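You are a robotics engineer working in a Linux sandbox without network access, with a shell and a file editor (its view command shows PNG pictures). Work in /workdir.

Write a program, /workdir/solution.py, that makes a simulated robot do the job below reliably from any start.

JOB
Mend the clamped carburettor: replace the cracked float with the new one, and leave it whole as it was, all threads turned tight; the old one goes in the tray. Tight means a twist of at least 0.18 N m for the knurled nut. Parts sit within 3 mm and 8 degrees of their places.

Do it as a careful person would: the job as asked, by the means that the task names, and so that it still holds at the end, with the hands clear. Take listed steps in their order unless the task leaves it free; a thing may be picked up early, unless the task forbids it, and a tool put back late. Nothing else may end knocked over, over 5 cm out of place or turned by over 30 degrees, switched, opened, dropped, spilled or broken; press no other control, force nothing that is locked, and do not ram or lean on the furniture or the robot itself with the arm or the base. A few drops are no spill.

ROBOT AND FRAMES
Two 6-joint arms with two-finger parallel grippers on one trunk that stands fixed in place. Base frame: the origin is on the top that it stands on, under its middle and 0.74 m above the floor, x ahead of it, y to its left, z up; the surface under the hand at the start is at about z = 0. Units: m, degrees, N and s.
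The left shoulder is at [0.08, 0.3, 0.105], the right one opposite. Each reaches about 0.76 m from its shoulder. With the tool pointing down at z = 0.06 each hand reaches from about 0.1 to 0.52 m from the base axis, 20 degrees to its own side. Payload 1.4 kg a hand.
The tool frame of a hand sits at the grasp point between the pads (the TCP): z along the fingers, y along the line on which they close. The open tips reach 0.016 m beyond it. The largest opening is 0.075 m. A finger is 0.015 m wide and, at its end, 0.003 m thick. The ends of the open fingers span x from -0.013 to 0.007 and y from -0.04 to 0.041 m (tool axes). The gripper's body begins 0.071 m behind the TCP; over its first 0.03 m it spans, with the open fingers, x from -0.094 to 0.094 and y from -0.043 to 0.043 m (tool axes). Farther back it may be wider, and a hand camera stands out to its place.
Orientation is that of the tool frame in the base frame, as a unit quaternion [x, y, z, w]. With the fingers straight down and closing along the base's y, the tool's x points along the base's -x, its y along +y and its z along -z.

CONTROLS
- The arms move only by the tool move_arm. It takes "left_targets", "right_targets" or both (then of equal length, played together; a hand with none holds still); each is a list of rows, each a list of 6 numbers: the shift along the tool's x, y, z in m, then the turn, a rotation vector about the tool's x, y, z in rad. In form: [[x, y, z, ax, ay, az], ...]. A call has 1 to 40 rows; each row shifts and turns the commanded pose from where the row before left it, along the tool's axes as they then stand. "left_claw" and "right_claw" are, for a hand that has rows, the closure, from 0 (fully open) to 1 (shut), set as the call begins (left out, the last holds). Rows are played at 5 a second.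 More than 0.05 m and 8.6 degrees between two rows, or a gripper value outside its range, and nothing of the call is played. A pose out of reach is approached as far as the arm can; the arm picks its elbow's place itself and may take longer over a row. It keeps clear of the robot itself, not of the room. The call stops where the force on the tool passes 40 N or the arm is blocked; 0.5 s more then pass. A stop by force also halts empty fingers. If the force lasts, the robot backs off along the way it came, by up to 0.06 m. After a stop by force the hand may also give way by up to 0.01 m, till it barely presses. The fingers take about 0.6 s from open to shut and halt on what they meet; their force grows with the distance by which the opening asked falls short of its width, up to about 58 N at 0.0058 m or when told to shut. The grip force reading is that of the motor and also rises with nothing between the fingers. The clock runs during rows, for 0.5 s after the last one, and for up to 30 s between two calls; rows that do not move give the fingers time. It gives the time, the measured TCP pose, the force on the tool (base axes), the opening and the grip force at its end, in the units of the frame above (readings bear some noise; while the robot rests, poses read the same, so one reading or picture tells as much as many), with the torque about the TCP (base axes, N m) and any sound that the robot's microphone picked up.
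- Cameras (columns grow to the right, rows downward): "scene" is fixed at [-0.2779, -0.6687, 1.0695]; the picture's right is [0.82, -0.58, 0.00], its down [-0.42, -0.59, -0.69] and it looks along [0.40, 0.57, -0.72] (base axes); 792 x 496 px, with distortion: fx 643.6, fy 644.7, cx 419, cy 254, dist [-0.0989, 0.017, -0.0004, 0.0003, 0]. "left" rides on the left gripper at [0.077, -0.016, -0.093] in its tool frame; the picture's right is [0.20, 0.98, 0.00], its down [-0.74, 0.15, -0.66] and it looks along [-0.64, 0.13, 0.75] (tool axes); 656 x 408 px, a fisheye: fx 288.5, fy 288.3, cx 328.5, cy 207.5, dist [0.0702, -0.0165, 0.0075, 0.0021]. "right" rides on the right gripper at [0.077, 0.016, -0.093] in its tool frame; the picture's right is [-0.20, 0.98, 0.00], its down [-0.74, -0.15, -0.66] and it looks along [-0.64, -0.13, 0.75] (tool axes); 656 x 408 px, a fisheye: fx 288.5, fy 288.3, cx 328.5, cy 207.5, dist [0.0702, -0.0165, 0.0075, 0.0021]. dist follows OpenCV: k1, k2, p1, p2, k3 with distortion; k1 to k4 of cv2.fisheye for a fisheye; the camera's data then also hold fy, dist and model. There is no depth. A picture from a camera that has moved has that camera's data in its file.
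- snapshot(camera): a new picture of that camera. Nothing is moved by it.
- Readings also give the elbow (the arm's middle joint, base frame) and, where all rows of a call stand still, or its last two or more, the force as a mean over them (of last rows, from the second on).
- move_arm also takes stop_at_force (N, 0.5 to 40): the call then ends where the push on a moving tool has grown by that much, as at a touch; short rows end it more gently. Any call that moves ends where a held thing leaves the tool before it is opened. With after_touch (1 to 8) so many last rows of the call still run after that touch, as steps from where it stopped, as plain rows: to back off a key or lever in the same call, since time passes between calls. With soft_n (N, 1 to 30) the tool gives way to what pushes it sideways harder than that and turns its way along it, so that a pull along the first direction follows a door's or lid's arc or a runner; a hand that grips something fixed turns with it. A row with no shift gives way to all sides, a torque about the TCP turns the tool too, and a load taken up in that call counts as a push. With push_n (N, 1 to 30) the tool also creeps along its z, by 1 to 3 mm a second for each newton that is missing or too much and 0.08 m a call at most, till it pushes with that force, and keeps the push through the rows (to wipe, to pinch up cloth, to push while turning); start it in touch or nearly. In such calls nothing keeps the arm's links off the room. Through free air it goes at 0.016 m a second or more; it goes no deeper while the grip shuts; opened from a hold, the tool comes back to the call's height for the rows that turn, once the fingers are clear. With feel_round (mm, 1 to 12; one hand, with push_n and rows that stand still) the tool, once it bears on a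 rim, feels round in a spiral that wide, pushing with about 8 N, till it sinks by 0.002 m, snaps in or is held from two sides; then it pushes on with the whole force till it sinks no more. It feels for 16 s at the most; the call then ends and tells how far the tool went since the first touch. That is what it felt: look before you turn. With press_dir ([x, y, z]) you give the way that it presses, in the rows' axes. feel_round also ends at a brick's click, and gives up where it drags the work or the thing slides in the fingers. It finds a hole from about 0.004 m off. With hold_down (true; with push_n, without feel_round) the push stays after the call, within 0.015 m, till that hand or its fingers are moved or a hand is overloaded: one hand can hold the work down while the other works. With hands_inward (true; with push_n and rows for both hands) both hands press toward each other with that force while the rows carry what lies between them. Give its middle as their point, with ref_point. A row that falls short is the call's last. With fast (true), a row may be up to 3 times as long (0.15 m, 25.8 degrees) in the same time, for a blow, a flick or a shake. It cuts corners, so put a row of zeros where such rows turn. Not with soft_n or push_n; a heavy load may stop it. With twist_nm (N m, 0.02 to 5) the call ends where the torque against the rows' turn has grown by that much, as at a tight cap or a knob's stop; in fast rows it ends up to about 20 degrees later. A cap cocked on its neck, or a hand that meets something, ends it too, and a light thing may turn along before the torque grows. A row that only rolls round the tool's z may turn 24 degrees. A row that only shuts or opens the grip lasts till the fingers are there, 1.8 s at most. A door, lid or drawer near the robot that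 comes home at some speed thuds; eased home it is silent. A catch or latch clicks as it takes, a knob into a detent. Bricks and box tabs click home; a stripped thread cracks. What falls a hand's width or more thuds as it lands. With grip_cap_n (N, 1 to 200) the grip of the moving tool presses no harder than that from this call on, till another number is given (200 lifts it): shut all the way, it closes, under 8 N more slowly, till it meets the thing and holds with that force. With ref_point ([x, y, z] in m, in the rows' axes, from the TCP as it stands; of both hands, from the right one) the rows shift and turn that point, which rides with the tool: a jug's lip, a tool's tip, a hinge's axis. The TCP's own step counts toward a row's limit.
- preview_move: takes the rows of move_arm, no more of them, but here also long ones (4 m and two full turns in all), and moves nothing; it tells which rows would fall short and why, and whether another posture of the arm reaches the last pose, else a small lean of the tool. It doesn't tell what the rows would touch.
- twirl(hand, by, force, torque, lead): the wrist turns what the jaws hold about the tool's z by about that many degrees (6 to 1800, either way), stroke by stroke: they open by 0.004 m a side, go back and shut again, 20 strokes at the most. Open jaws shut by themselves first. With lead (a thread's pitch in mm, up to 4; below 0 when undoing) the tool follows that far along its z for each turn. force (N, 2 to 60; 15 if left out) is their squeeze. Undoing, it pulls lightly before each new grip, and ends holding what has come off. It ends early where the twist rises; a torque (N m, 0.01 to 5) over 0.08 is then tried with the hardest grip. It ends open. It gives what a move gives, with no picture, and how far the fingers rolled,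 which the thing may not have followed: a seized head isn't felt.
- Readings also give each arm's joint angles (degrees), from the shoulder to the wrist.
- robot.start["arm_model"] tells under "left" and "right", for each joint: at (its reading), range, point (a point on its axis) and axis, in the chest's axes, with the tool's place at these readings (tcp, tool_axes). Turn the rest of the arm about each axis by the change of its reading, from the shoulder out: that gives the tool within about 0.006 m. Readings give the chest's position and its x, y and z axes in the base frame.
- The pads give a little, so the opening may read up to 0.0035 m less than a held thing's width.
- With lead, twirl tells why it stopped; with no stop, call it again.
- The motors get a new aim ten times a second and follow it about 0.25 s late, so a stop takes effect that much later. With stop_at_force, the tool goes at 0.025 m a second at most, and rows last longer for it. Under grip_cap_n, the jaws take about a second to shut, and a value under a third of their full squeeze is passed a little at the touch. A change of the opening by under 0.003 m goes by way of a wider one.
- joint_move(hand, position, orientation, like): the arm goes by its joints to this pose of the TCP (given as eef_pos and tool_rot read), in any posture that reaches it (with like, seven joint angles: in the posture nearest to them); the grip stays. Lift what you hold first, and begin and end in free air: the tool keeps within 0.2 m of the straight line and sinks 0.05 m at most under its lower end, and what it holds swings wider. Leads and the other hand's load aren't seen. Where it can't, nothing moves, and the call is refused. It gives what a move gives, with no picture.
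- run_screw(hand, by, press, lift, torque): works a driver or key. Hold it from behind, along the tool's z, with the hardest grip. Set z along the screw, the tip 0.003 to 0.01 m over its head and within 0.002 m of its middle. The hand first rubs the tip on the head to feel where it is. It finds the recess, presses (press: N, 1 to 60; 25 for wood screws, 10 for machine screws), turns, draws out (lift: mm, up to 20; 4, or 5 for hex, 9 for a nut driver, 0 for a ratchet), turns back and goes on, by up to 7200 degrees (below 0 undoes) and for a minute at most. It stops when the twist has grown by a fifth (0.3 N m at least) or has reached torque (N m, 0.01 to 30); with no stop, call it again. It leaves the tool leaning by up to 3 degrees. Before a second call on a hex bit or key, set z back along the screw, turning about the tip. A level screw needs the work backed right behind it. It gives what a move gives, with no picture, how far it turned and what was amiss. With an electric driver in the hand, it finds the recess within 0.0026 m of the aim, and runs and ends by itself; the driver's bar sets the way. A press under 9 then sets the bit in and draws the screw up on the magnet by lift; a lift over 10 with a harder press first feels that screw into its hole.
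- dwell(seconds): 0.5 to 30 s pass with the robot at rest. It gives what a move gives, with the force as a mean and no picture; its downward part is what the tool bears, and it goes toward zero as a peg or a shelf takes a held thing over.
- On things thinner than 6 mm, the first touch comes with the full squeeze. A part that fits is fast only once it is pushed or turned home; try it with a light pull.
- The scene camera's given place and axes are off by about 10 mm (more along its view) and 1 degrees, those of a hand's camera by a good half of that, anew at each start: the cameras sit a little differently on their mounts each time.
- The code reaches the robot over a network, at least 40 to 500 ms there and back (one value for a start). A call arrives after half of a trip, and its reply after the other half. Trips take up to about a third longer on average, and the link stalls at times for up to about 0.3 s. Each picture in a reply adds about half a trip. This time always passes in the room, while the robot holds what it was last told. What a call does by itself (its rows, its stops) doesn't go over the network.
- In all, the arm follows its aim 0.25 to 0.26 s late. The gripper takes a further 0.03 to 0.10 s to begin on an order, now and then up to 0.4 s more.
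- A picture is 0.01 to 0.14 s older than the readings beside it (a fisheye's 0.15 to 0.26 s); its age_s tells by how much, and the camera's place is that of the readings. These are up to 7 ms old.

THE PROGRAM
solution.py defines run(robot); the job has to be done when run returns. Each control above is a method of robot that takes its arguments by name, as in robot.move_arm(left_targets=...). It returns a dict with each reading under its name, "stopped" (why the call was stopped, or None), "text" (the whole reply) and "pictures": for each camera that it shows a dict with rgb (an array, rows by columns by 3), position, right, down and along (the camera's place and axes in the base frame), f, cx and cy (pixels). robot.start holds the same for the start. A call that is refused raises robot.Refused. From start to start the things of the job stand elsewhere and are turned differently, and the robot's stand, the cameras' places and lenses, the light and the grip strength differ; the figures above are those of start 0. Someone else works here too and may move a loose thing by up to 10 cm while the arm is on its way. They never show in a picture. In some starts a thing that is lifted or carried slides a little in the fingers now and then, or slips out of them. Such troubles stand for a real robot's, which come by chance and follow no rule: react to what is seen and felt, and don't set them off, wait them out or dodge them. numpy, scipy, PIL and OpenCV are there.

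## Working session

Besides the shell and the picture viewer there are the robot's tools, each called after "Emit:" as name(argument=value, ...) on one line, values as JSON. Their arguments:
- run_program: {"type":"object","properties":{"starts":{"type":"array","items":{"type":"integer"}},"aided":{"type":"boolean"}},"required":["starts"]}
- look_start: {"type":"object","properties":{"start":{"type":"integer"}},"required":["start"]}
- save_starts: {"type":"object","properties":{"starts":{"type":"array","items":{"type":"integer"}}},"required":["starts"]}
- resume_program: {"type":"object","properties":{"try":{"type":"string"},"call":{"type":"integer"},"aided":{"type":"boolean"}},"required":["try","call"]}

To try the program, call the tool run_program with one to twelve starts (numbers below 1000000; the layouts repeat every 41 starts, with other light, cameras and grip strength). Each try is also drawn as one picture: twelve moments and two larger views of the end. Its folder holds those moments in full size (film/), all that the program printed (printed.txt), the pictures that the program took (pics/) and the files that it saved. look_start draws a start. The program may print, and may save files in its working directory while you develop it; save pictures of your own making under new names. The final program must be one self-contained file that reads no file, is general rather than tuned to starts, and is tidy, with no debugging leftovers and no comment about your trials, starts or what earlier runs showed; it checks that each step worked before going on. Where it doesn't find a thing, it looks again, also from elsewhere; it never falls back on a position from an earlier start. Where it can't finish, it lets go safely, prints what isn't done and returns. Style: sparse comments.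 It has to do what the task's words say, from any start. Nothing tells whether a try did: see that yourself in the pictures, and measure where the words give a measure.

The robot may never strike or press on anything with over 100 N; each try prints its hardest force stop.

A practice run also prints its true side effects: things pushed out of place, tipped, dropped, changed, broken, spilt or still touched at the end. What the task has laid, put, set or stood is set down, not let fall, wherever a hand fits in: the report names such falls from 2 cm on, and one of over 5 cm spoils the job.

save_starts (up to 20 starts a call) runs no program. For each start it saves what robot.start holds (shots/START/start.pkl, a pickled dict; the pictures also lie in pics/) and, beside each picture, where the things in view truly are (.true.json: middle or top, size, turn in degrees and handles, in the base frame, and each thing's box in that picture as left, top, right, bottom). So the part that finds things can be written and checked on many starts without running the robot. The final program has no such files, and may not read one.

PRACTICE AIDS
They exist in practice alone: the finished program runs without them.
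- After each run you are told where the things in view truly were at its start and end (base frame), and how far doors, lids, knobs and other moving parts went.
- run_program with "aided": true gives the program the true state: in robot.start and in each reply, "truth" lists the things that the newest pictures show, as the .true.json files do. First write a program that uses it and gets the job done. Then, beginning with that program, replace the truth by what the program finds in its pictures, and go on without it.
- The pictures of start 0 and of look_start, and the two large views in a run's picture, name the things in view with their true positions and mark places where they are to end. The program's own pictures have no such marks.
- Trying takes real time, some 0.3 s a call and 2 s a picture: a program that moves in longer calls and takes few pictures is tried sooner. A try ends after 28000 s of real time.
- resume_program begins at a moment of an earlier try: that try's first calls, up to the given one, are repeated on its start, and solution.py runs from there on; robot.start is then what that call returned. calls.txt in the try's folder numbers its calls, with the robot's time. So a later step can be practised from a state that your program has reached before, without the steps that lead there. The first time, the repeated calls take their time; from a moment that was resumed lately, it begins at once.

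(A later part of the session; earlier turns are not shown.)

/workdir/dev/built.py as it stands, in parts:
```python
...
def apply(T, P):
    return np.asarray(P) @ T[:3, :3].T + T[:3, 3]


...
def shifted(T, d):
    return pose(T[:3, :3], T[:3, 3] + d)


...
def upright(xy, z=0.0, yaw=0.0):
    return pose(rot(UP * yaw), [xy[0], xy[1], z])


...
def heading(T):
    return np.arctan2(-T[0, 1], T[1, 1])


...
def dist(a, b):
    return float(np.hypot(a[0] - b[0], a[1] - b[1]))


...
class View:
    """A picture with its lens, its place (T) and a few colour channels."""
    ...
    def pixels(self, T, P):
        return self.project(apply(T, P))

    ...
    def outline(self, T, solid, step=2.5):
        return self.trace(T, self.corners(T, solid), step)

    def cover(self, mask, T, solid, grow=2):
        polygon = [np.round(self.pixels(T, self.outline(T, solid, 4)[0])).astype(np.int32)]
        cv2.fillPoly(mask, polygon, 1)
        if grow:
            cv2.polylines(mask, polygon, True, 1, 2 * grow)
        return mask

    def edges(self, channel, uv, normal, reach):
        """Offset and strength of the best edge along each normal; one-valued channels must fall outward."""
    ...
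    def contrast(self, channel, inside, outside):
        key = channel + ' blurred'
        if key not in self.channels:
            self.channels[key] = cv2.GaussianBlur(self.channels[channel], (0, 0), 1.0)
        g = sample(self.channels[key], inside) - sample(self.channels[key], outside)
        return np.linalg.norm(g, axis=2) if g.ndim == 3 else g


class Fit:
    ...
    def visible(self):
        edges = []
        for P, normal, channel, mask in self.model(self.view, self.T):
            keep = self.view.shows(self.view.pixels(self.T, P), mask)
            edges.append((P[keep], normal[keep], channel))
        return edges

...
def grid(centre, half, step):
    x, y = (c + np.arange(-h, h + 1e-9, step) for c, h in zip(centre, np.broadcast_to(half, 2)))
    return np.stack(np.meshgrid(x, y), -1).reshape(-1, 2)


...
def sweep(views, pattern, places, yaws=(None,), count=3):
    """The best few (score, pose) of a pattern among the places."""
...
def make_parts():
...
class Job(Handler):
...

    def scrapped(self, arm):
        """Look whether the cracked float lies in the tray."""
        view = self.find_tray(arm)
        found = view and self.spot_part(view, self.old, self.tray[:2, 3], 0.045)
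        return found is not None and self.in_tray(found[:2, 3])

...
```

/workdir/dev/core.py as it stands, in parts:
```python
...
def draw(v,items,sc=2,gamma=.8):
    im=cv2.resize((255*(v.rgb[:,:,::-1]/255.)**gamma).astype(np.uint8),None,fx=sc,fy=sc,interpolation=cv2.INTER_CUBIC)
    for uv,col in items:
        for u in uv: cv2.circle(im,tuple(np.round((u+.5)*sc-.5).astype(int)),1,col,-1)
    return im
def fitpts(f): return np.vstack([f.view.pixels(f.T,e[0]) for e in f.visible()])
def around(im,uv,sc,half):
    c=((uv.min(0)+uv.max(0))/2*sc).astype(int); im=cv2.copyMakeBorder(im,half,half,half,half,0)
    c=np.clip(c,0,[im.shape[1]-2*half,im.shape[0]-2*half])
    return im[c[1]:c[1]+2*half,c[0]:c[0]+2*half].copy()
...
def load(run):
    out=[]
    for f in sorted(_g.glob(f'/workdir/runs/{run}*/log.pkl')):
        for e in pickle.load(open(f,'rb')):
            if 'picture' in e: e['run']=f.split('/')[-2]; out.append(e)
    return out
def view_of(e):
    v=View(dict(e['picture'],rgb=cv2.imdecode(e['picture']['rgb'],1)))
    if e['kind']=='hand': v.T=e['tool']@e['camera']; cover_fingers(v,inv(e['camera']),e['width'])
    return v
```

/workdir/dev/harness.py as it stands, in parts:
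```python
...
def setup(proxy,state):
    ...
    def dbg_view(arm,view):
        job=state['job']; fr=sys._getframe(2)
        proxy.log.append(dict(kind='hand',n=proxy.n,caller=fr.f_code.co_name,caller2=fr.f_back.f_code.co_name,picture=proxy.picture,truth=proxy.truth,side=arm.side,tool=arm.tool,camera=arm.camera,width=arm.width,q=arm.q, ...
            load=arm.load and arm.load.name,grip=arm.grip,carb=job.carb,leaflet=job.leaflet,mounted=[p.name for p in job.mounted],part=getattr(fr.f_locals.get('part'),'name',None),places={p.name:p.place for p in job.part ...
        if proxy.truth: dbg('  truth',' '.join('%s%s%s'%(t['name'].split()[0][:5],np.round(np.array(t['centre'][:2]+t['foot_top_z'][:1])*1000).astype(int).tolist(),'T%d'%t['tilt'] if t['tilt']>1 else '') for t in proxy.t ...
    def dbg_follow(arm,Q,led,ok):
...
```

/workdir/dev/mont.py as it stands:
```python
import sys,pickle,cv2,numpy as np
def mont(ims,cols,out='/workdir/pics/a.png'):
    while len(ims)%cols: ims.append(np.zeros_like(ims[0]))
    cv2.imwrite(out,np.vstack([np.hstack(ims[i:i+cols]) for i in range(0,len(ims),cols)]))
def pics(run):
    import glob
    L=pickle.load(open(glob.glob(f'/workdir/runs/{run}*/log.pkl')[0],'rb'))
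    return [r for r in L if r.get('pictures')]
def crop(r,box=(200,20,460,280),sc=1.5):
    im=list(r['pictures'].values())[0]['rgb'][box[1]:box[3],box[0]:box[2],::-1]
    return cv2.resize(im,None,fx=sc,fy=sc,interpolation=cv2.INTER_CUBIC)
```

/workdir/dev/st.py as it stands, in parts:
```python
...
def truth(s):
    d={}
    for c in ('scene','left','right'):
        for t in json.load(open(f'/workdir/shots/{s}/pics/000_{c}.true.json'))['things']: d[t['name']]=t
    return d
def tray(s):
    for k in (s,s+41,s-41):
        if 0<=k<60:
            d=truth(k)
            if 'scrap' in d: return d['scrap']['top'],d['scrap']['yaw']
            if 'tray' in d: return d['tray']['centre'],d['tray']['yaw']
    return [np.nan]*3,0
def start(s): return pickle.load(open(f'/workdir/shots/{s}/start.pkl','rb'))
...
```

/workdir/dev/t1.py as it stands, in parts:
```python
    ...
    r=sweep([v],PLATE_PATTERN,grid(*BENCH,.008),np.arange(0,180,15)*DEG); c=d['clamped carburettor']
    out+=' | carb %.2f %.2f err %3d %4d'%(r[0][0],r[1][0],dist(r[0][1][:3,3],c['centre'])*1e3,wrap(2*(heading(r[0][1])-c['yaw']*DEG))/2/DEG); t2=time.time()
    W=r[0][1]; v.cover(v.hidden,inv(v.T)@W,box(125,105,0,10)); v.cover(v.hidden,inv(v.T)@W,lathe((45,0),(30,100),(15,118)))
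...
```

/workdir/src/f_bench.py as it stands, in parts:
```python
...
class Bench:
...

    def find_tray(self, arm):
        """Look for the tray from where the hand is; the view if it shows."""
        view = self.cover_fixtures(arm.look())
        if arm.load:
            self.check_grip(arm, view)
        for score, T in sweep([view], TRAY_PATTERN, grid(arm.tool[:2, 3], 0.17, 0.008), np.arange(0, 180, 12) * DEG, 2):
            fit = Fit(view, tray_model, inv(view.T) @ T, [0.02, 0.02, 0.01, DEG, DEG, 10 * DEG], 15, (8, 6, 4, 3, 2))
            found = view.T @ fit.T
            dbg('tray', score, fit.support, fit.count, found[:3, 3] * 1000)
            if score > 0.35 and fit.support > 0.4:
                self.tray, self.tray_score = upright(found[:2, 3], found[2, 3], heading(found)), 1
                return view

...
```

```bash
cd /workdir/dev && cat > t14.py <<'EOF'
from core import *
import sys
NAMES={'nut':'knurled nut','cup':'float cup','cracked float':'cracked float','new float':'new float'}
parts={p.name:p for p in make_parts()}
def clarity(fit,reach=5):
    out=[]
    for P,n,c in fit.visible():
        if len(P)==0: out.append(0); continue
        o,s=fit.view.edges(c,fit.view.pixels(fit.T,P),n,reach); out.append(((np.abs(o)<1)&(s>4)).mean())
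    return np.array(out)
rows=[]
for e in load('017'):
    if e['kind']!='hand' or e['load']: continue
    if e['caller'] not in ('pick','seek') and not (e['caller']=='find_tray' and e['caller2']=='scrapped'): continue
    v=view_of(e); tr={t['name']:t for t in e['truth']}
    for nm,part in parts.items():
        t=tr.get(NAMES[nm])
        if e['part']!=nm and not (nm=='cracked float' and (e['caller']=='find_tray' or e['n']%3==0)): continue
        for rank,(score,T) in enumerate(sweep([v],part.pattern,grid(e['tool'][:2,3],0.14,0.002),count=4)):
            if score<0.35: break
            ray=T[:3,3]+UP*part.height-v.T[:3,3]
            fit=max((Fit(v,part.model,inv(v.T)@shifted(T,ray/ray[2]*z*MM),[0.02,0.02,0.006,0.7*DEG,0.7*DEG,1e-4],4) for z in (0,8,-8)),key=lambda f:f.support)
            f=v.T@fit.T
            ok=t is not None and dist(t['centre'],f[:3,3])<0.035 and t['foot_top_z'][0]<0.01
            rows.append((nm,ok,rank,score,fit.support,fit.shares,clarity(fit),fit.count,e['run'],e['n'],f[:3,3]))
pickle.dump(rows,open('/tmp/rows.pkl','wb'))
for nm in parts:
    R=[r for r in rows if r[0]==nm]
    print(nm,'true',sum(r[1] for r in R),'false',sum(not r[1] for r in R))
    for r in sorted([r for r in R if r[1]],key=lambda r:r[6].mean())[:7]+sorted([r for r in R if not r[1]],key=lambda r:-r[6].mean())[:6]:
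        print('  ',r[1],r[2],'%.2f %.2f'%r[3:5],np.array(r[5]),r[6],r[7],r[8],r[9],r[10]*1000)
EOF
time python t14.py
```

```text
nut true 16 false 45
   True 0 0.98 0.88 [0.88] [0.57] 49 017_start17 125 [ 121.42 -133.76   -0.94]
   True 0 0.83 0.67 [0.67] [0.57] 52 017_start1 124 [ 99.3  120.08   0.12]
   True 0 0.89 0.88 [0.88] [0.6] 51 017_start30 115 [256.86 197.17   0.54]
   True 0 0.98 0.75 [0.75] [0.6] 52 017_start3 121 [227.52 346.07  -0.64]
   True 0 1.00 0.78 [0.78] [0.61] 54 017_start33 114 [257.58 297.53   1.96]
   True 0 0.94 0.62 [0.62] [0.63] 50 017_start9 116 [162.6   -1.76   0.6 ]
   True 0 0.98 0.62 [0.62] [0.69] 48 017_start7 117 [181.19 157.31 -10.06]
   False 0 0.83 0.76 [0.76] [0.78] 49 017_start17 137 [117.25  29.62  -5.44]
   False 3 0.37 0.60 [0.6] [0.7] 30 017_start7 117 [228.02  34.17   1.39]
   False 2 0.35 0.70 [0.7] [0.7] 23 017_start17 137 [250.25 -59.26   1.26]
   False 1 0.58 0.65 [0.65] [0.64] 48 017_start1 126 [203.87  26.62  -2.01]
   False 2 0.50 0.50 [0.5] [0.55] 58 017_start7 119 [217.22  32.08  10.61]
   False 0 0.91 0.51 [0.51] [0.54] 72 017_start17 139 [134.18  28.18  -8.64]
cup true 19 false 43
   True 2 0.45 0.22 [0.22 0.22] [0.19 0.26] 133 017_start33 95 [306.3  210.39  -8.66]
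   True 2 0.45 0.32 [0.34 0.2 ] [0.29 0.2 ] 158 017_start30 99 [294.78 308.94 -10.66]
   True 3 0.36 0.19 [0.15 0.35] [0.19 0.32] 146 017_start1 106 [219.39 331.07   1.27]
   True 0 1.00 0.74 [0.7  0.89] [0.71 1.  ] 135 017_start3 102 [262.25 -58.39  -8.6 ]
   True 0 0.90 0.89 [0.92 0.78] [0.92 0.8 ] 196 017_start3 104 [261.57 -57.77  -1.45]
   True 0 1.00 0.76 [0.7 1. ] [0.72 1.  ] 198 017_start17 107 [116.76  34.58  12.1 ]
   True 0 1.00 0.84 [0.8 1. ] [0.75 1.  ] 132 017_start7 98 [100.56 100.59  -2.99]
   False 3 0.36 0.43 [0.37 0.7 ] [0.38 0.61] 126 017_start3 102 [168.69  53.51   0.96]
   False 3 0.36 0.56 [0.56 0.55] [0.52 0.45] 171 017_start3 104 [ 344.68 -116.29    8.6 ]
   False 1 0.49 0.49 [0.53 0.31] [0.59 0.38] 91 017_start27 114 [ 217.4  -154.22  -11.76]
   False 1 0.56 0.66 [0.73 0.35] [0.65 0.29] 98 017_start30 97 [399.4  170.1   -2.85]
   False 2 0.44 0.31 [0.2  0.76] [0.2  0.73] 114 017_start1 106 [229.78 461.81 -13.02]
   False 1 0.55 0.36 [0.37 0.35] [0.42 0.5 ] 121 017_start27 116 [ 210.6  -132.88    6.83]
cracked float true 16 false 128
   True 1 0.52 0.13 [0.09 0.24] [0.07 0.25] 178 017_start35 98 [313.26 432.05  -5.52]
   True 2 0.49 0.26 [0.26 0.28] [0.28 0.28] 156 017_start35 98 [267.26 452.21   5.53]
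   True 3 0.62 0.24 [0.15 0.45] [0.18 0.5 ] 131 017_start9 80 [ 273.32 -314.11  -15.14]
   True 3 0.62 0.37 [0.33 0.48] [0.33 0.48] 89 017_start35 96 [302.5  451.64 -10.81]
   True 0 0.62 0.62 [0.53 0.82] [0.51 0.78] 167 017_start35 98 [277.68 435.93  -2.78]
   True 0 0.90 0.77 [0.85 0.56] [0.88 0.56] 158 017_start33 78 [ 194.93 -137.75    8.36]
   True 0 0.78 0.80 [0.86 0.67] [0.8  0.65] 152 017_start7 79 [ 178.99 -194.49   14.5 ]
   False 3 0.63 0.47 [0.38 0.69] [0.36 0.69] 105 017_start17 83 [ 325.42 -211.18    6.53]
   False 2 0.61 0.62 [0.61 0.65] [0.43 0.61] 72 017_start30 79 [ 350.83 -112.68  -16.3 ]
   False 1 0.71 0.53 [0.46 0.7 ] [0.4  0.63] 102 017_start3 102 [350.41 -84.64  -9.88]
   False 3 0.70 0.40 [0.31 0.62] [0.35 0.67] 86 017_start8 112 [ 421.46 -256.14  -14.94]
   False 1 0.79 0.52 [0.42 0.78] [0.39 0.61] 85 017_start8 124 [ 477.94 -295.85   -5.83]
   False 2 0.66 0.55 [0.46 0.79] [0.35 0.64] 112 017_start8 103 [ 288.81 -163.46   -6.54]
new float true 16 false 36
   True 0 0.81 0.45 [0.51 0.31] [0.46 0.31] 183 017_start17 90 [248.04 254.63  14.99]
   True 0 1.00 0.62 [0.72 0.4 ] [0.57 0.5 ] 114 017_start7 82 [286.55 132.51  -5.01]
   True 0 1.00 0.66 [0.78 0.37] [0.79 0.39] 165 017_start7 84 [287.31 131.38  -3.1 ]
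   True 0 0.99 0.68 [0.84 0.29] [0.83 0.38] 161 017_start27 100 [309.19  41.55   0.39]
   True 0 0.95 0.66 [0.74 0.46] [0.67 0.54] 122 017_start17 88 [245.86 250.72  16.  ]
   True 0 0.99 0.63 [0.7  0.47] [0.71 0.5 ] 116 017_start3 84 [176.62 202.78 -10.55]
   True 0 1.00 0.65 [0.74 0.43] [0.77 0.46] 119 017_start33 80 [184.04 210.43 -10.23]
   False 2 0.47 0.51 [0.52 0.5 ] [0.44 0.5 ] 105 017_start33 82 [212.55  93.31   4.14]
   False 3 0.46 0.52 [0.51 0.53] [0.51 0.41] 99 017_start3 84 [166.5   99.34  13.18]
   False 3 0.45 0.36 [0.32 0.47] [0.33 0.43] 105 017_start33 80 [204.39  95.64   9.45]
   False 2 0.59 0.43 [0.52 0.2 ] [0.57 0.2 ] 113 017_start7 84 [236.7   46.04  -0.3 ]
   False 3 0.53 0.45 [0.48 0.34] [0.41 0.34] 119 017_start7 84 [260.81  47.42   0.65]
   False 1 0.61 0.30 [0.29 0.32] [0.32 0.42] 108 017_start33 80 [194.95 109.74   3.39]
real	0m22.867s
user	0m22.036s
sys	0m0.383s
```

```bash
cd /workdir/dev && cat > t15.py <<'EOF'
from st import *
E=[]
for s in range(60):
    d=truth(s); v=View(start(s)['pictures']['scene'])
    if 'carburettor leaflet' not in d: continue
    (sc,L),=sweep([v],LEAFLET_PATTERN,grid((0.33,0.15),(0.13,0.3),0.01),np.arange(-126,-53,4)*DEG,1)
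    v.cover(v.hidden,inv(v.T)@L,LEAFLET,0)
    pl=sweep([v],PLATE_PATTERN,grid(*BENCH,0.008),np.arange(0,180,15)*DEG)
    (st_,Tt),=sweep([v],TRAY_PATTERN,grid(*BENCH,0.012),np.arange(0,180,20)*DEG,1)
    c=np.array(d['clamped carburettor']['centre'][:2]); sh=c-pl[0][1][:2,3]
    t=d['carburettor leaflet']; TL=upright(apply(upright(t['centre'],0,t['yaw']*DEG),[0,-.0965,0]),0,t['yaw']*DEG)
    def err(L): return np.array([apply(inv(TL),apply(L,[x,0,0]))[1] for x in (-.2,0,.2)]+[(inv(TL)@L)[0,3]])*1000
    e0,e1=err(L),err(shifted(L,np.r_[sh,0]))
    te=Tt[:2,3]-np.array(tray(s)[0][:2])
    print(s,'%.2f %.2f'%(sc,pl[0][0]),(sh*1000).round(),e0.round(),e1.round(),'tray %.2f'%st_,(te*1000).round(),((te+sh)*1000).round())
    if np.linalg.norm(sh)<.06: E.append(np.r_[e0,e1,te*1000,(te+sh)*1000] )
E=np.array(E); print(np.nanmedian(E,0).round(1),np.nanpercentile(np.abs(E),90,axis=0).round(1))
EOF
time python t15.py | tail -32
```

```text
26 0.70 0.88 [-4. -8.] [  0.   7.  14. -30.] [ -5.   2.   9. -22.] tray 0.75 [ 1. 29.] [-3. 21.]
27 0.68 0.76 [-17. -13.] [ 35.  28.  21. -10.] [17. 10.  3.  2.] tray 1.00 [21. 10.] [ 4. -3.]
28 0.71 0.59 [31. -0.] [-31. -34. -38.  -1.] [-0. -4. -7. -1.] tray 0.89 [-27.   7.] [4. 7.]
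29 0.64 0.69 [ 7. 16.] [ 5. -2. -9. 15.] [12.  5. -1. -1.] tray 0.90 [0. 1.] [ 7. 17.]
30 0.79 0.86 [-9. -7.] [  7.  17.  28. -31.] [ -3.   8.  18. -25.] tray 0.96 [18. 19.] [ 9. 12.]
31 0.54 0.79 [ 7. 16.] [-21. -11.  -0.  24.] [-14.  -4.   7.   8.] tray 0.45 [nan nan] [nan nan]
32 0.71 0.95 [-0.  1.] [-13.  -6.   1.   7.] [-13.  -6.   1.   6.] tray 0.99 [ 5. -3.] [ 5. -2.]
33 0.68 0.93 [-10.  -5.] [-4.  7. 17. -7.] [-14.  -3.   7.  -2.] tray 1.00 [18.  1.] [ 8. -4.]
34 0.71 0.99 [-3. -0.] [-5. -5. -5. -0.] [-8. -8. -8. -1.] tray 1.00 [-6.  5.] [-9.  5.]
35 0.77 0.56 [-41.  45.] [-18. -14. -11.   6.] [-60. -56. -53. -38.] tray 0.98 [-11.   0.] [-52.  45.]
36 0.73 0.94 [-10.  16.] [22. 12.  1. 15.] [13.  2. -8. -2.] tray 1.00 [ 11. -22.] [ 1. -6.]
37 0.63 0.82 [47.  7.] [-53. -46. -39. -13.] [ -6.   1.   8. -18.] tray 0.95 [-28.  12.] [19. 19.]
38 0.62 0.82 [19. -4.] [-13. -13. -13.  -5.] [ 6.  6.  6. -1.] tray 1.00 [-15.   5.] [4. 1.]
39 0.64 0.92 [-0.  3.] [14.  7. -0. 10.] [14.  7. -0.  7.] tray 1.00 [-10.  -3.] [-10.  -0.]
40 0.72 0.96 [ -3. -10.] [ 16.   9.   2. -18.] [14.  7.  0. -8.] tray 1.00 [9. 4.] [ 6. -6.]
41 0.65 0.69 [-16. -22.] [ 18.  22.  25. -24.] [-0.  3.  7. -4.] tray 0.71 [20. 38.] [ 4. 16.]
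42 0.54 0.81 [15.  5.] [-5. -1.  2.  8.] [10. 14. 17.  2.] tray 0.42 [0. 6.] [15. 11.]
43 0.74 0.95 [11. -2.] [-15. -12.  -8.  -1.] [-4. -1.  3.  1.] tray 1.00 [-18.   9.] [-7.  7.]
44 0.49 0.77 [-28.  -1.] [29. 26. 22.  2.] [ 2. -1. -5. 11.] tray 0.68 [nan nan] [nan nan]
45 0.70 0.92 [-9. 12.] [-17.  -3.  11.  11.] [-23.  -9.   5.  -3.] tray 1.00 [ 19. -13.] [10. -1.]
46 0.67 0.80 [5. 1.] [ 6. -1. -8.  4.] [11.  4. -3.  3.] tray 0.93 [-2.  3.] [3. 4.]
47 0.78 0.96 [-30.  10.] [38. 34. 31.  6.] [ 7.  3. -0.  2.] tray 0.97 [ 38. -15.] [ 8. -5.]
48 0.61 0.75 [  5. -15.] [-27. -14.   0. -10.] [-22.  -9.   5.   5.] tray 0.57 [ 1. 30.] [ 6. 15.]
51 0.64 0.92 [28. 12.] [-33. -29. -26.  24.] [-5. -1.  2. 12.] tray 0.71 [-9.  8.] [19. 20.]
52 0.71 0.94 [20. 17.] [-35. -24. -14.  25.] [-16.  -5.   5.   7.] tray 1.00 [-23. -26.] [-3. -9.]
53 0.80 0.78 [-15.   9.] [27. 20. 13. 18.] [12.  5. -2.  9.] tray 0.97 [ 16. -16.] [ 1. -7.]
54 0.51 0.95 [-16.   9.] [23. 16.  9. 10.] [ 7.  0. -7.  1.] tray 1.00 [ 3. -5.] [-13.   4.]
55 0.34 0.71 [-9.  2.] [9. 9. 9. 6.] [1. 1. 1. 2.] tray 0.83 [14. -7.] [ 5. -5.]
56 0.64 0.91 [11.  3.] [  3.  -8. -18.   4.] [14.  3. -7.  0.] tray 1.00 [-19.  -4.] [-8. -1.]
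58 0.57 0.85 [20. 24.] [-19. -19. -19.  32.] [3. 3. 3. 9.] tray 0.47 [-19.  61.] [ 1. 85.]
59 0.64 0.91 [ 4. -1.] [  8.   8.   8. -14.] [ 12.  12.  12. -13.] tray 0.77 [-1. -1.] [ 3. -2.]
[-3.2 -1.4  0.6 -0.9 -1.2  1.1  2.2  0.6  0.   4.5  2.5  1. ] [32.3 27.7 27.1 24.2 17.   8.7  9.9 14.9 27.1 29.1 12.1 20.1]
real	0m42.422s
user	0m40.931s
sys	0m0.292s
```

```bash
cd /workdir/dev && cat > t16.py <<'EOF'
from st import *
ims=[]
for s in range(60):
    d=truth(s)
    if 'carburettor leaflet' in d and s!=55: continue
    S=start(s); v=View(S['pictures']['scene'])
    (sc,L),=sweep([v],LEAFLET_PATTERN,grid((0.33,0.15),(0.13,0.3),0.01),np.arange(-126,-53,4)*DEG,1)
    print(s,sc,L[:2,3],heading(L)/DEG)
    im=draw(v,[(v.pixels(inv(v.T)@L,v.outline(inv(v.T)@L,LEAFLET)[0]),(0,255,0))],1)
    ims.append(np.hstack([cv2.resize(im,(400,250)),cv2.resize(draw(View(S['pictures']['left']),[],1),(300,250))]))
ims=ims[:8]
while len(ims)%2: ims.append(ims[0]*0)
cv2.imwrite('/tmp/m.png',np.vstack([np.hstack(ims[i:i+2]) for i in range(0,len(ims),2)]))
EOF
python t16.py
```

```text
8 0.5560611 [0.3  0.33] -90.0
9 0.5995542 [0.34 0.1 ] -90.0
16 0.6227843 [0.29 0.3 ] -90.0
49 0.7359851 [0.31 0.28] -90.0
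50 0.45154122 [0.34 0.13] -94.0
55 0.33958286 [0.35 0.23] -78.0
57 0.57445496 [0.26 0.29] -90.0
```

View /tmp/m.png

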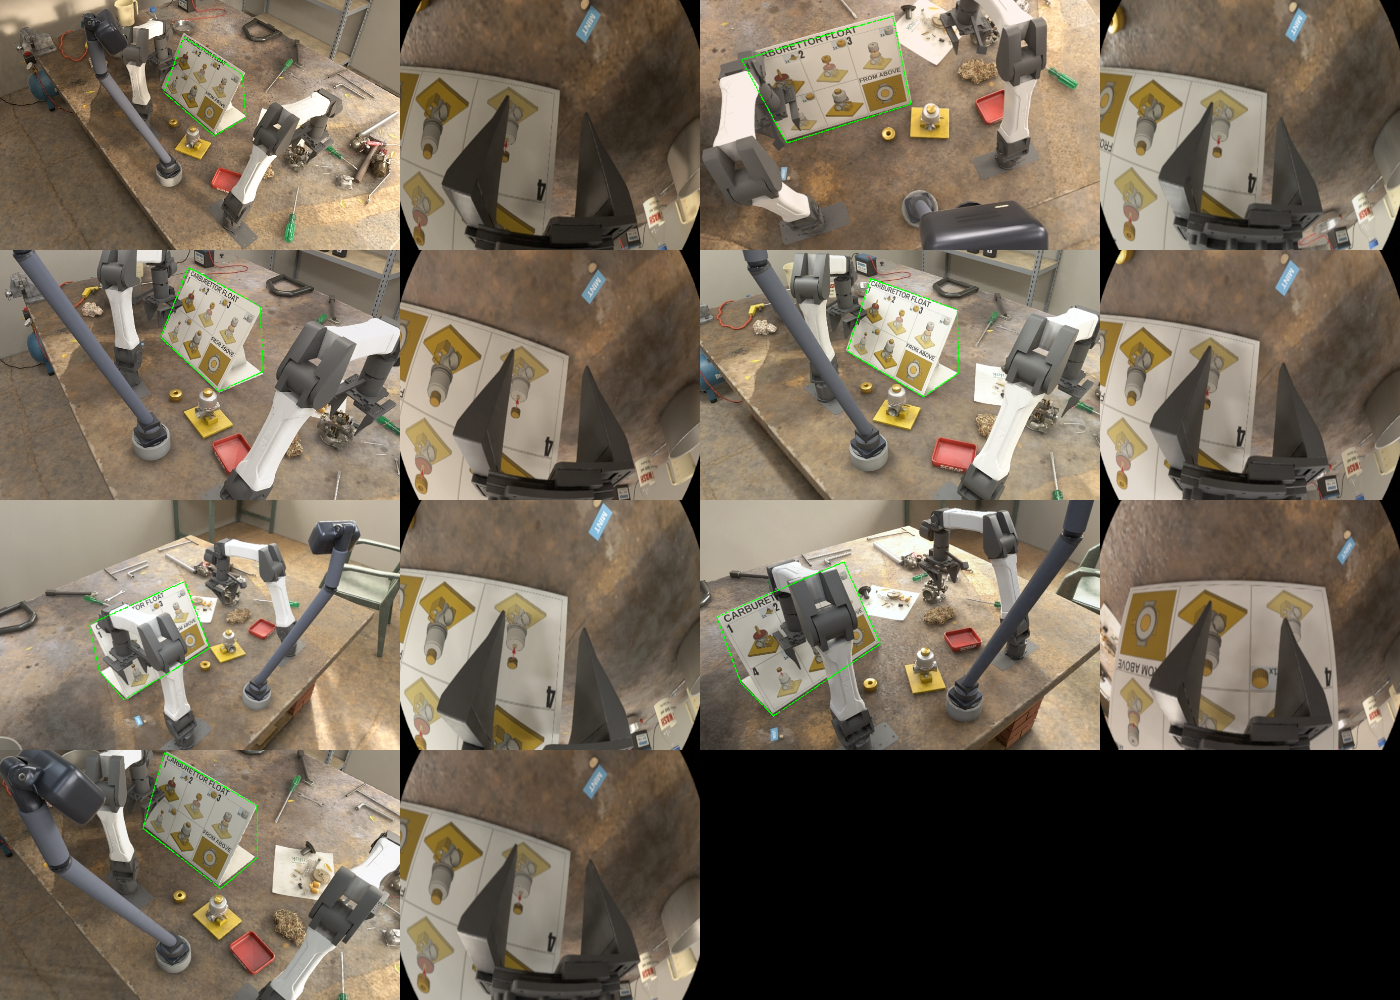

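```bash
cd /workdir/dev && cat > t17.py <<'EOF'
from core import *
parts={p.name:p for p in make_parts()}
def rr(l,w,r,*zs):
    a=np.linspace(0,np.pi/2,5); P=np.vstack([np.c_[sx*(l/2-r+r*np.cos(a)),sy*(w/2-r+r*np.sin(a))] for sx in (-1,1) for sy in (-1,1)])
    return np.vstack([np.c_[P,np.full(len(P),z)] for z in zs])*MM
models={'old':TRAY,'rim':rr(110,90,8,24),'rim+':rr(110,90,8,24,4)}
ims=[];res={k:[] for k in models}
for e in load('017'):
    if e['kind']!='hand' or e['caller']!='find_tray' or e['tool'][2,3]>0.13: continue
    tr={t['name']:t for t in e['truth']}; t=tr.get('tray') or tr.get('scrap')
    if not t: continue
    c=t.get('centre') or t['top']
    if dist(c,e['tool'][:3,3])>0.06: continue
    v=view_of(e)
    if e['load']: v.cover(v.hidden,inv(e['camera'])@e['grip'],parts[e['load']].solid,3)
    (score,T),=sweep([v],TRAY_PATTERN,grid(e['tool'][:2,3],0.06,0.004),np.arange(0,180,6)*DEG,1)
    line_=[]
    for k,M in models.items():
        fit=max((Fit(v,lambda view,T:[(*view.outline(T,M),'red',None)],inv(v.T)@shifted(T,UP*z),[0.02,0.02,0.01,DEG,DEG,10*DEG],15,(8,6,4,3,2)) for z in (0,-.008,.008)),key=lambda f:f.support)
        res[k].append(fit.support); line_.append('%s %.2f %s'%(k,fit.support,((v.T@fit.T)[:3,3]*1000).round()))
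        if k=='rim' and len(ims)<6 and e['n']%2: ims.append(around(draw(v,[(fitpts(fit),(0,255,0))],2),fitpts(fit),2,230))
    print(e['run'],e['n'],'%.2f'%score,*line_)
print({k:np.mean(v).round(2) for k,v in res.items()})
cv2.imwrite('/tmp/m.png',np.vstack([np.hstack(ims[:3]),np.hstack(ims[3:6])]))
EOF
python t17.py | tail -14
```

```text
017_start27 91 0.75 old 0.75 [ 218. -156.    1.] rim 0.69 [ 212. -159.    1.] rim+ 0.71 [ 216. -157.    1.]
017_start27 96 0.93 old 0.62 [ 218. -155.    0.] rim 0.72 [ 213. -157.    1.] rim+ 0.60 [ 216. -156.   -1.]
017_start3 76 0.71 old 0.86 [ 176. -130.    2.] rim 0.84 [ 176. -130.    2.] rim+ 0.85 [ 176. -130.    2.]
017_start3 81 0.92 old 0.89 [ 177. -131.    1.] rim 0.89 [ 176. -131.    2.] rim+ 0.90 [ 176. -131.    1.]
017_start30 74 0.83 old 0.74 [ 174. -130.   -1.] rim 0.80 [ 172. -130.   -0.] rim+ 0.83 [ 174. -130.   -1.]
017_start30 79 1.00 old 0.81 [ 174. -128.   -2.] rim 0.84 [ 172. -128.   -0.] rim+ 0.89 [ 173. -128.   -1.]
017_start33 73 0.79 old 0.71 [ 194. -138.    1.] rim 0.71 [ 190. -138.    2.] rim+ 0.77 [ 193. -138.    1.]
017_start33 78 1.00 old 0.64 [ 194. -138.    0.] rim 0.74 [ 192. -138.    2.] rim+ 0.72 [ 193. -138.    1.]
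017_start7 74 0.75 old 0.82 [ 174. -204.    5.] rim 0.85 [ 171. -204.    7.] rim+ 0.85 [ 173. -204.    6.]
017_start7 79 1.00 old 0.71 [ 180. -201.  -10.] rim 0.88 [ 169. -203.    8.] rim+ 0.70 [ 179. -201.   -9.]
017_start8 91 0.79 old 0.77 [ 159. -153.   10.] rim 0.74 [ 157. -154.   11.] rim+ 0.79 [ 158. -153.   10.]
017_start9 74 0.79 old 0.48 [ 219. -332.   -7.] rim 0.46 [ 216. -327.   -1.] rim+ 0.48 [ 218. -331.   -6.]
017_start9 80 1.00 old 0.73 [ 231. -338.   -2.] rim 0.78 [ 231. -337.   -2.] rim+ 0.83 [ 231. -337.   -2.]
{'old': np.float64(0.76), 'rim': np.float64(0.78), 'rim+': np.float64(0.79)}
```

View /tmp/m.png

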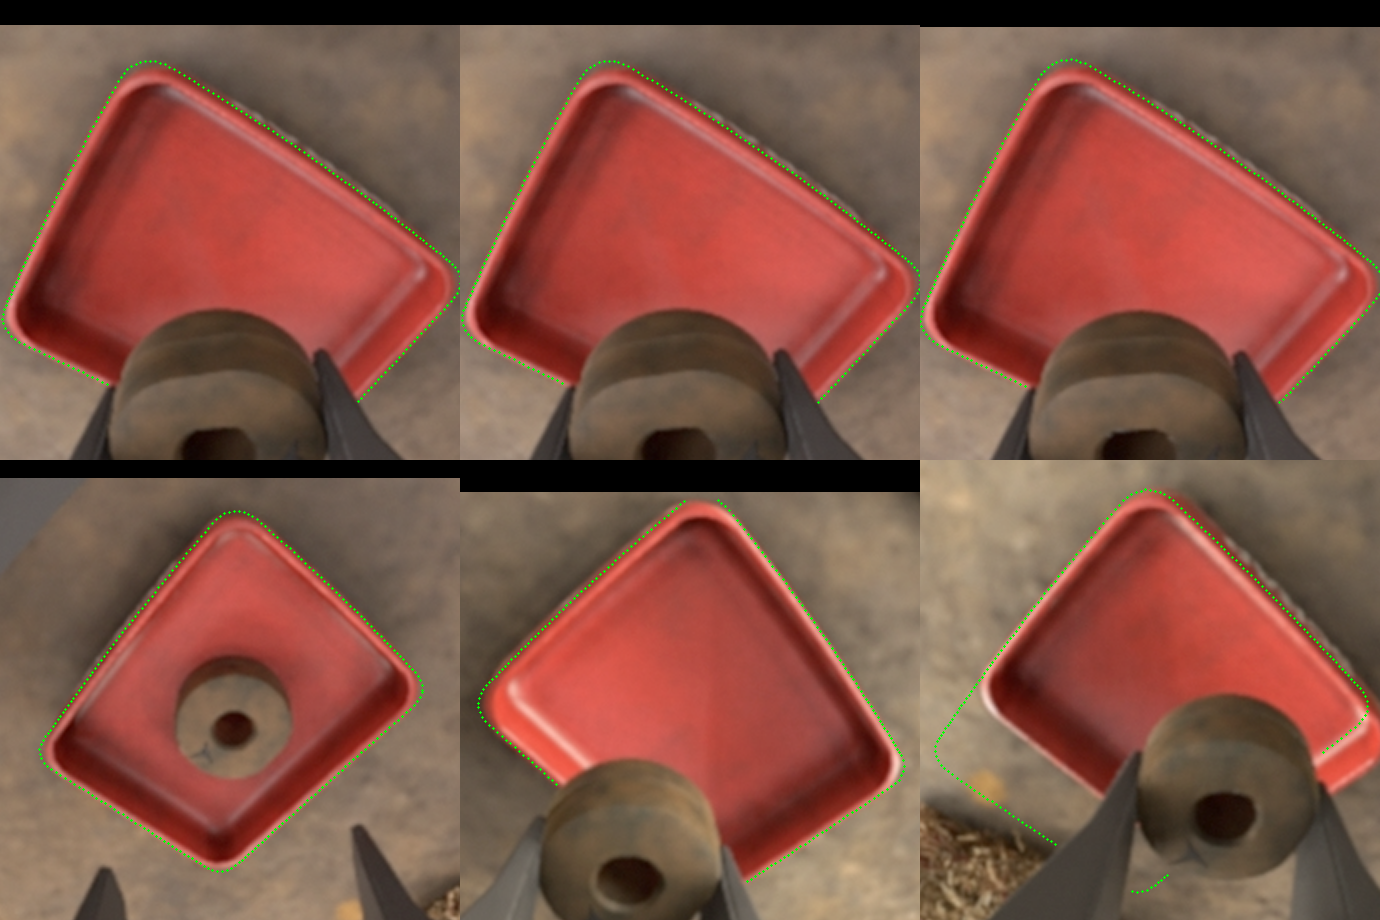

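```bash
cd /workdir/dev && cat > t18.py <<'EOF'
from core import *
parts={p.name:p for p in make_parts()}
rows=pickle.load(open('/tmp/rows.pkl','rb'))
L={(e['run'],e['n']):e for e in load('017') if e['kind']=='hand'}
V={}
out={}
for r in rows:
    if r[4]<0.42: continue
    k=(r[8],r[9]); v=V.get(k) or view_of(L[k]); V={k:v}
    part=parts[r[0]]; T=inv(v.T)@upright(r[10],r[10][2])
    m=v.cover(np.zeros_like(v.hidden),T,part.solid,0); m=cv2.erode(m,np.ones((5,5),np.uint8))&(1-v.hidden)
    uv=np.argwhere(m)[None,:,::-1]
    if uv.size<20: continue
    g=np.max([v.contrast('colour',uv-d,uv+d) for d in np.eye(2)*2],0)
    rgb=np.median(v.rgb[m>0],0)
    out.setdefault((r[0],r[1]),[]).append((np.percentile(g,40),np.median(v.channels['gold'][m>0]),np.median(v.channels['scarlet'][m>0]),np.median(v.channels['light'][m>0]),r[4],r[3]))
for k in sorted(out):
    a=np.array(out[k]); print(k,len(a))
    for i,n in enumerate(('rough','gold','scarlet','light')): print('   ',n,np.sort(a[:,i]).round().astype(int).tolist()[:40])
EOF
python t18.py
```

```text
('cracked float', False) 34
    rough [8, 8, 9, 9, 10, 10, 10, 11, 11, 11, 12, 12, 12, 12, 13, 14, 14, 15, 15, 15, 15, 16, 17, 17, 18, 18, 19, 19, 19, 20, 22, 23, 24, 27]
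    gold [12, 12, 13, 15, 15, 17, 18, 18, 19, 19, 19, 20, 21, 23, 23, 24, 24, 24, 25, 25, 26, 26, 26, 27, 28, 28, 31, 33, 34, 63, 72, 74, 80, 84]
    scarlet [-54, -49, -47, -39, -34, -11, -10, -9, -9, -9, -9, -9, -8, -8, -8, -8, -8, -8, -8, -8, -7, -7, -7, -7, -7, -3, -2, -2, -1, 0, 1, 3, 4, 4]
    light [52, 55, 56, 61, 68, 69, 70, 70, 74, 75, 75, 80, 80, 83, 87, 87, 87, 90, 91, 94, 96, 99, 102, 106, 109, 114, 117, 118, 139, 151, 152, 160, 167, 202]
('cracked float', True) 12
    rough [5, 5, 5, 6, 6, 6, 7, 7, 7, 7, 7, 8]
    gold [20, 21, 22, 23, 24, 25, 25, 25, 26, 27, 28, 29]
    scarlet [-7, -7, -5, -3, -1, -1, -1, 0, 1, 3, 4, 5]
    light [63, 72, 75, 78, 79, 80, 83, 91, 92, 93, 96, 101]
('cup', False) 7
    rough [1, 4, 8, 14, 17, 19, 23]
    gold [12, 15, 15, 20, 23, 24, 69]
    scarlet [-47, -7, -6, -5, -4, -3, 40]
    light [68, 105, 110, 112, 114, 119, 187]
('cup', True) 16
    rough [8, 8, 8, 9, 10, 11, 12, 12, 12, 13, 13, 15, 15, 15, 15, 16]
    gold [0, 2, 2, 3, 4, 4, 5, 5, 5, 5, 7, 8, 8, 8, 10, 10]
    scarlet [-6, -5, -2, -2, -2, -1, -1, -1, -1, -1, -1, 0, 0, 0, 0, 0]
    light [131, 136, 136, 145, 148, 154, 172, 180, 188, 198, 205, 207, 220, 222, 222, 225]
('new float', False) 5
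    rough [8, 10, 12, 12, 12]
    gold [75, 78, 81, 85, 89]
    scarlet [-52, -48, -48, -47, -45]
    light [69, 75, 86, 100, 164]
('new float', True) 16
    rough [6, 8, 8, 10, 12, 14, 15, 18, 21, 21, 24, 24, 25, 26, 27, 31]
    gold [58, 60, 60, 61, 61, 61, 61, 61, 61, 62, 62, 63, 63, 63, 65, 66]
    scarlet [-37, -37, -35, -34, -33, -33, -32, -32, -31, -30, -30, -30, -30, -29, -27, -26]
    light [78, 92, 101, 103, 111, 120, 124, 132, 134, 138, 141, 146, 154, 157, 173, 176]
('nut', False) 20
    rough [1, 1, 3, 5, 5, 6, 6, 7, 7, 7, 8, 8, 11, 12, 12, 13, 15, 15, 18, 27]
    gold [41, 58, 61, 61, 62, 68, 68, 70, 70, 72, 75, 78, 80, 80, 86, 87, 89, 90, 91, 91]
    scarlet [-54, -53, -52, -51, -51, -50, -50, -48, -47, -47, -46, -46, -43, -38, -37, -36, -33, -32, -26, -22]
    light [49, 70, 73, 74, 79, 84, 92, 94, 95, 100, 108, 112, 129, 133, 134, 135, 159, 167, 182, 200]
('nut', True) 16
    rough [10, 10, 12, 12, 15, 16, 17, 19, 23, 23, 24, 27, 27, 28, 29, 31]
    gold [53, 53, 57, 57, 58, 59, 60, 60, 61, 61, 62, 63, 63, 63, 64, 65]
    scarlet [-39, -36, -35, -34, -34, -34, -33, -32, -31, -30, -29, -29, -27, -27, -26, -23]
    light [93, 93, 103, 109, 111, 119, 124, 126, 151, 156, 160, 168, 172, 188, 191, 197]
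```

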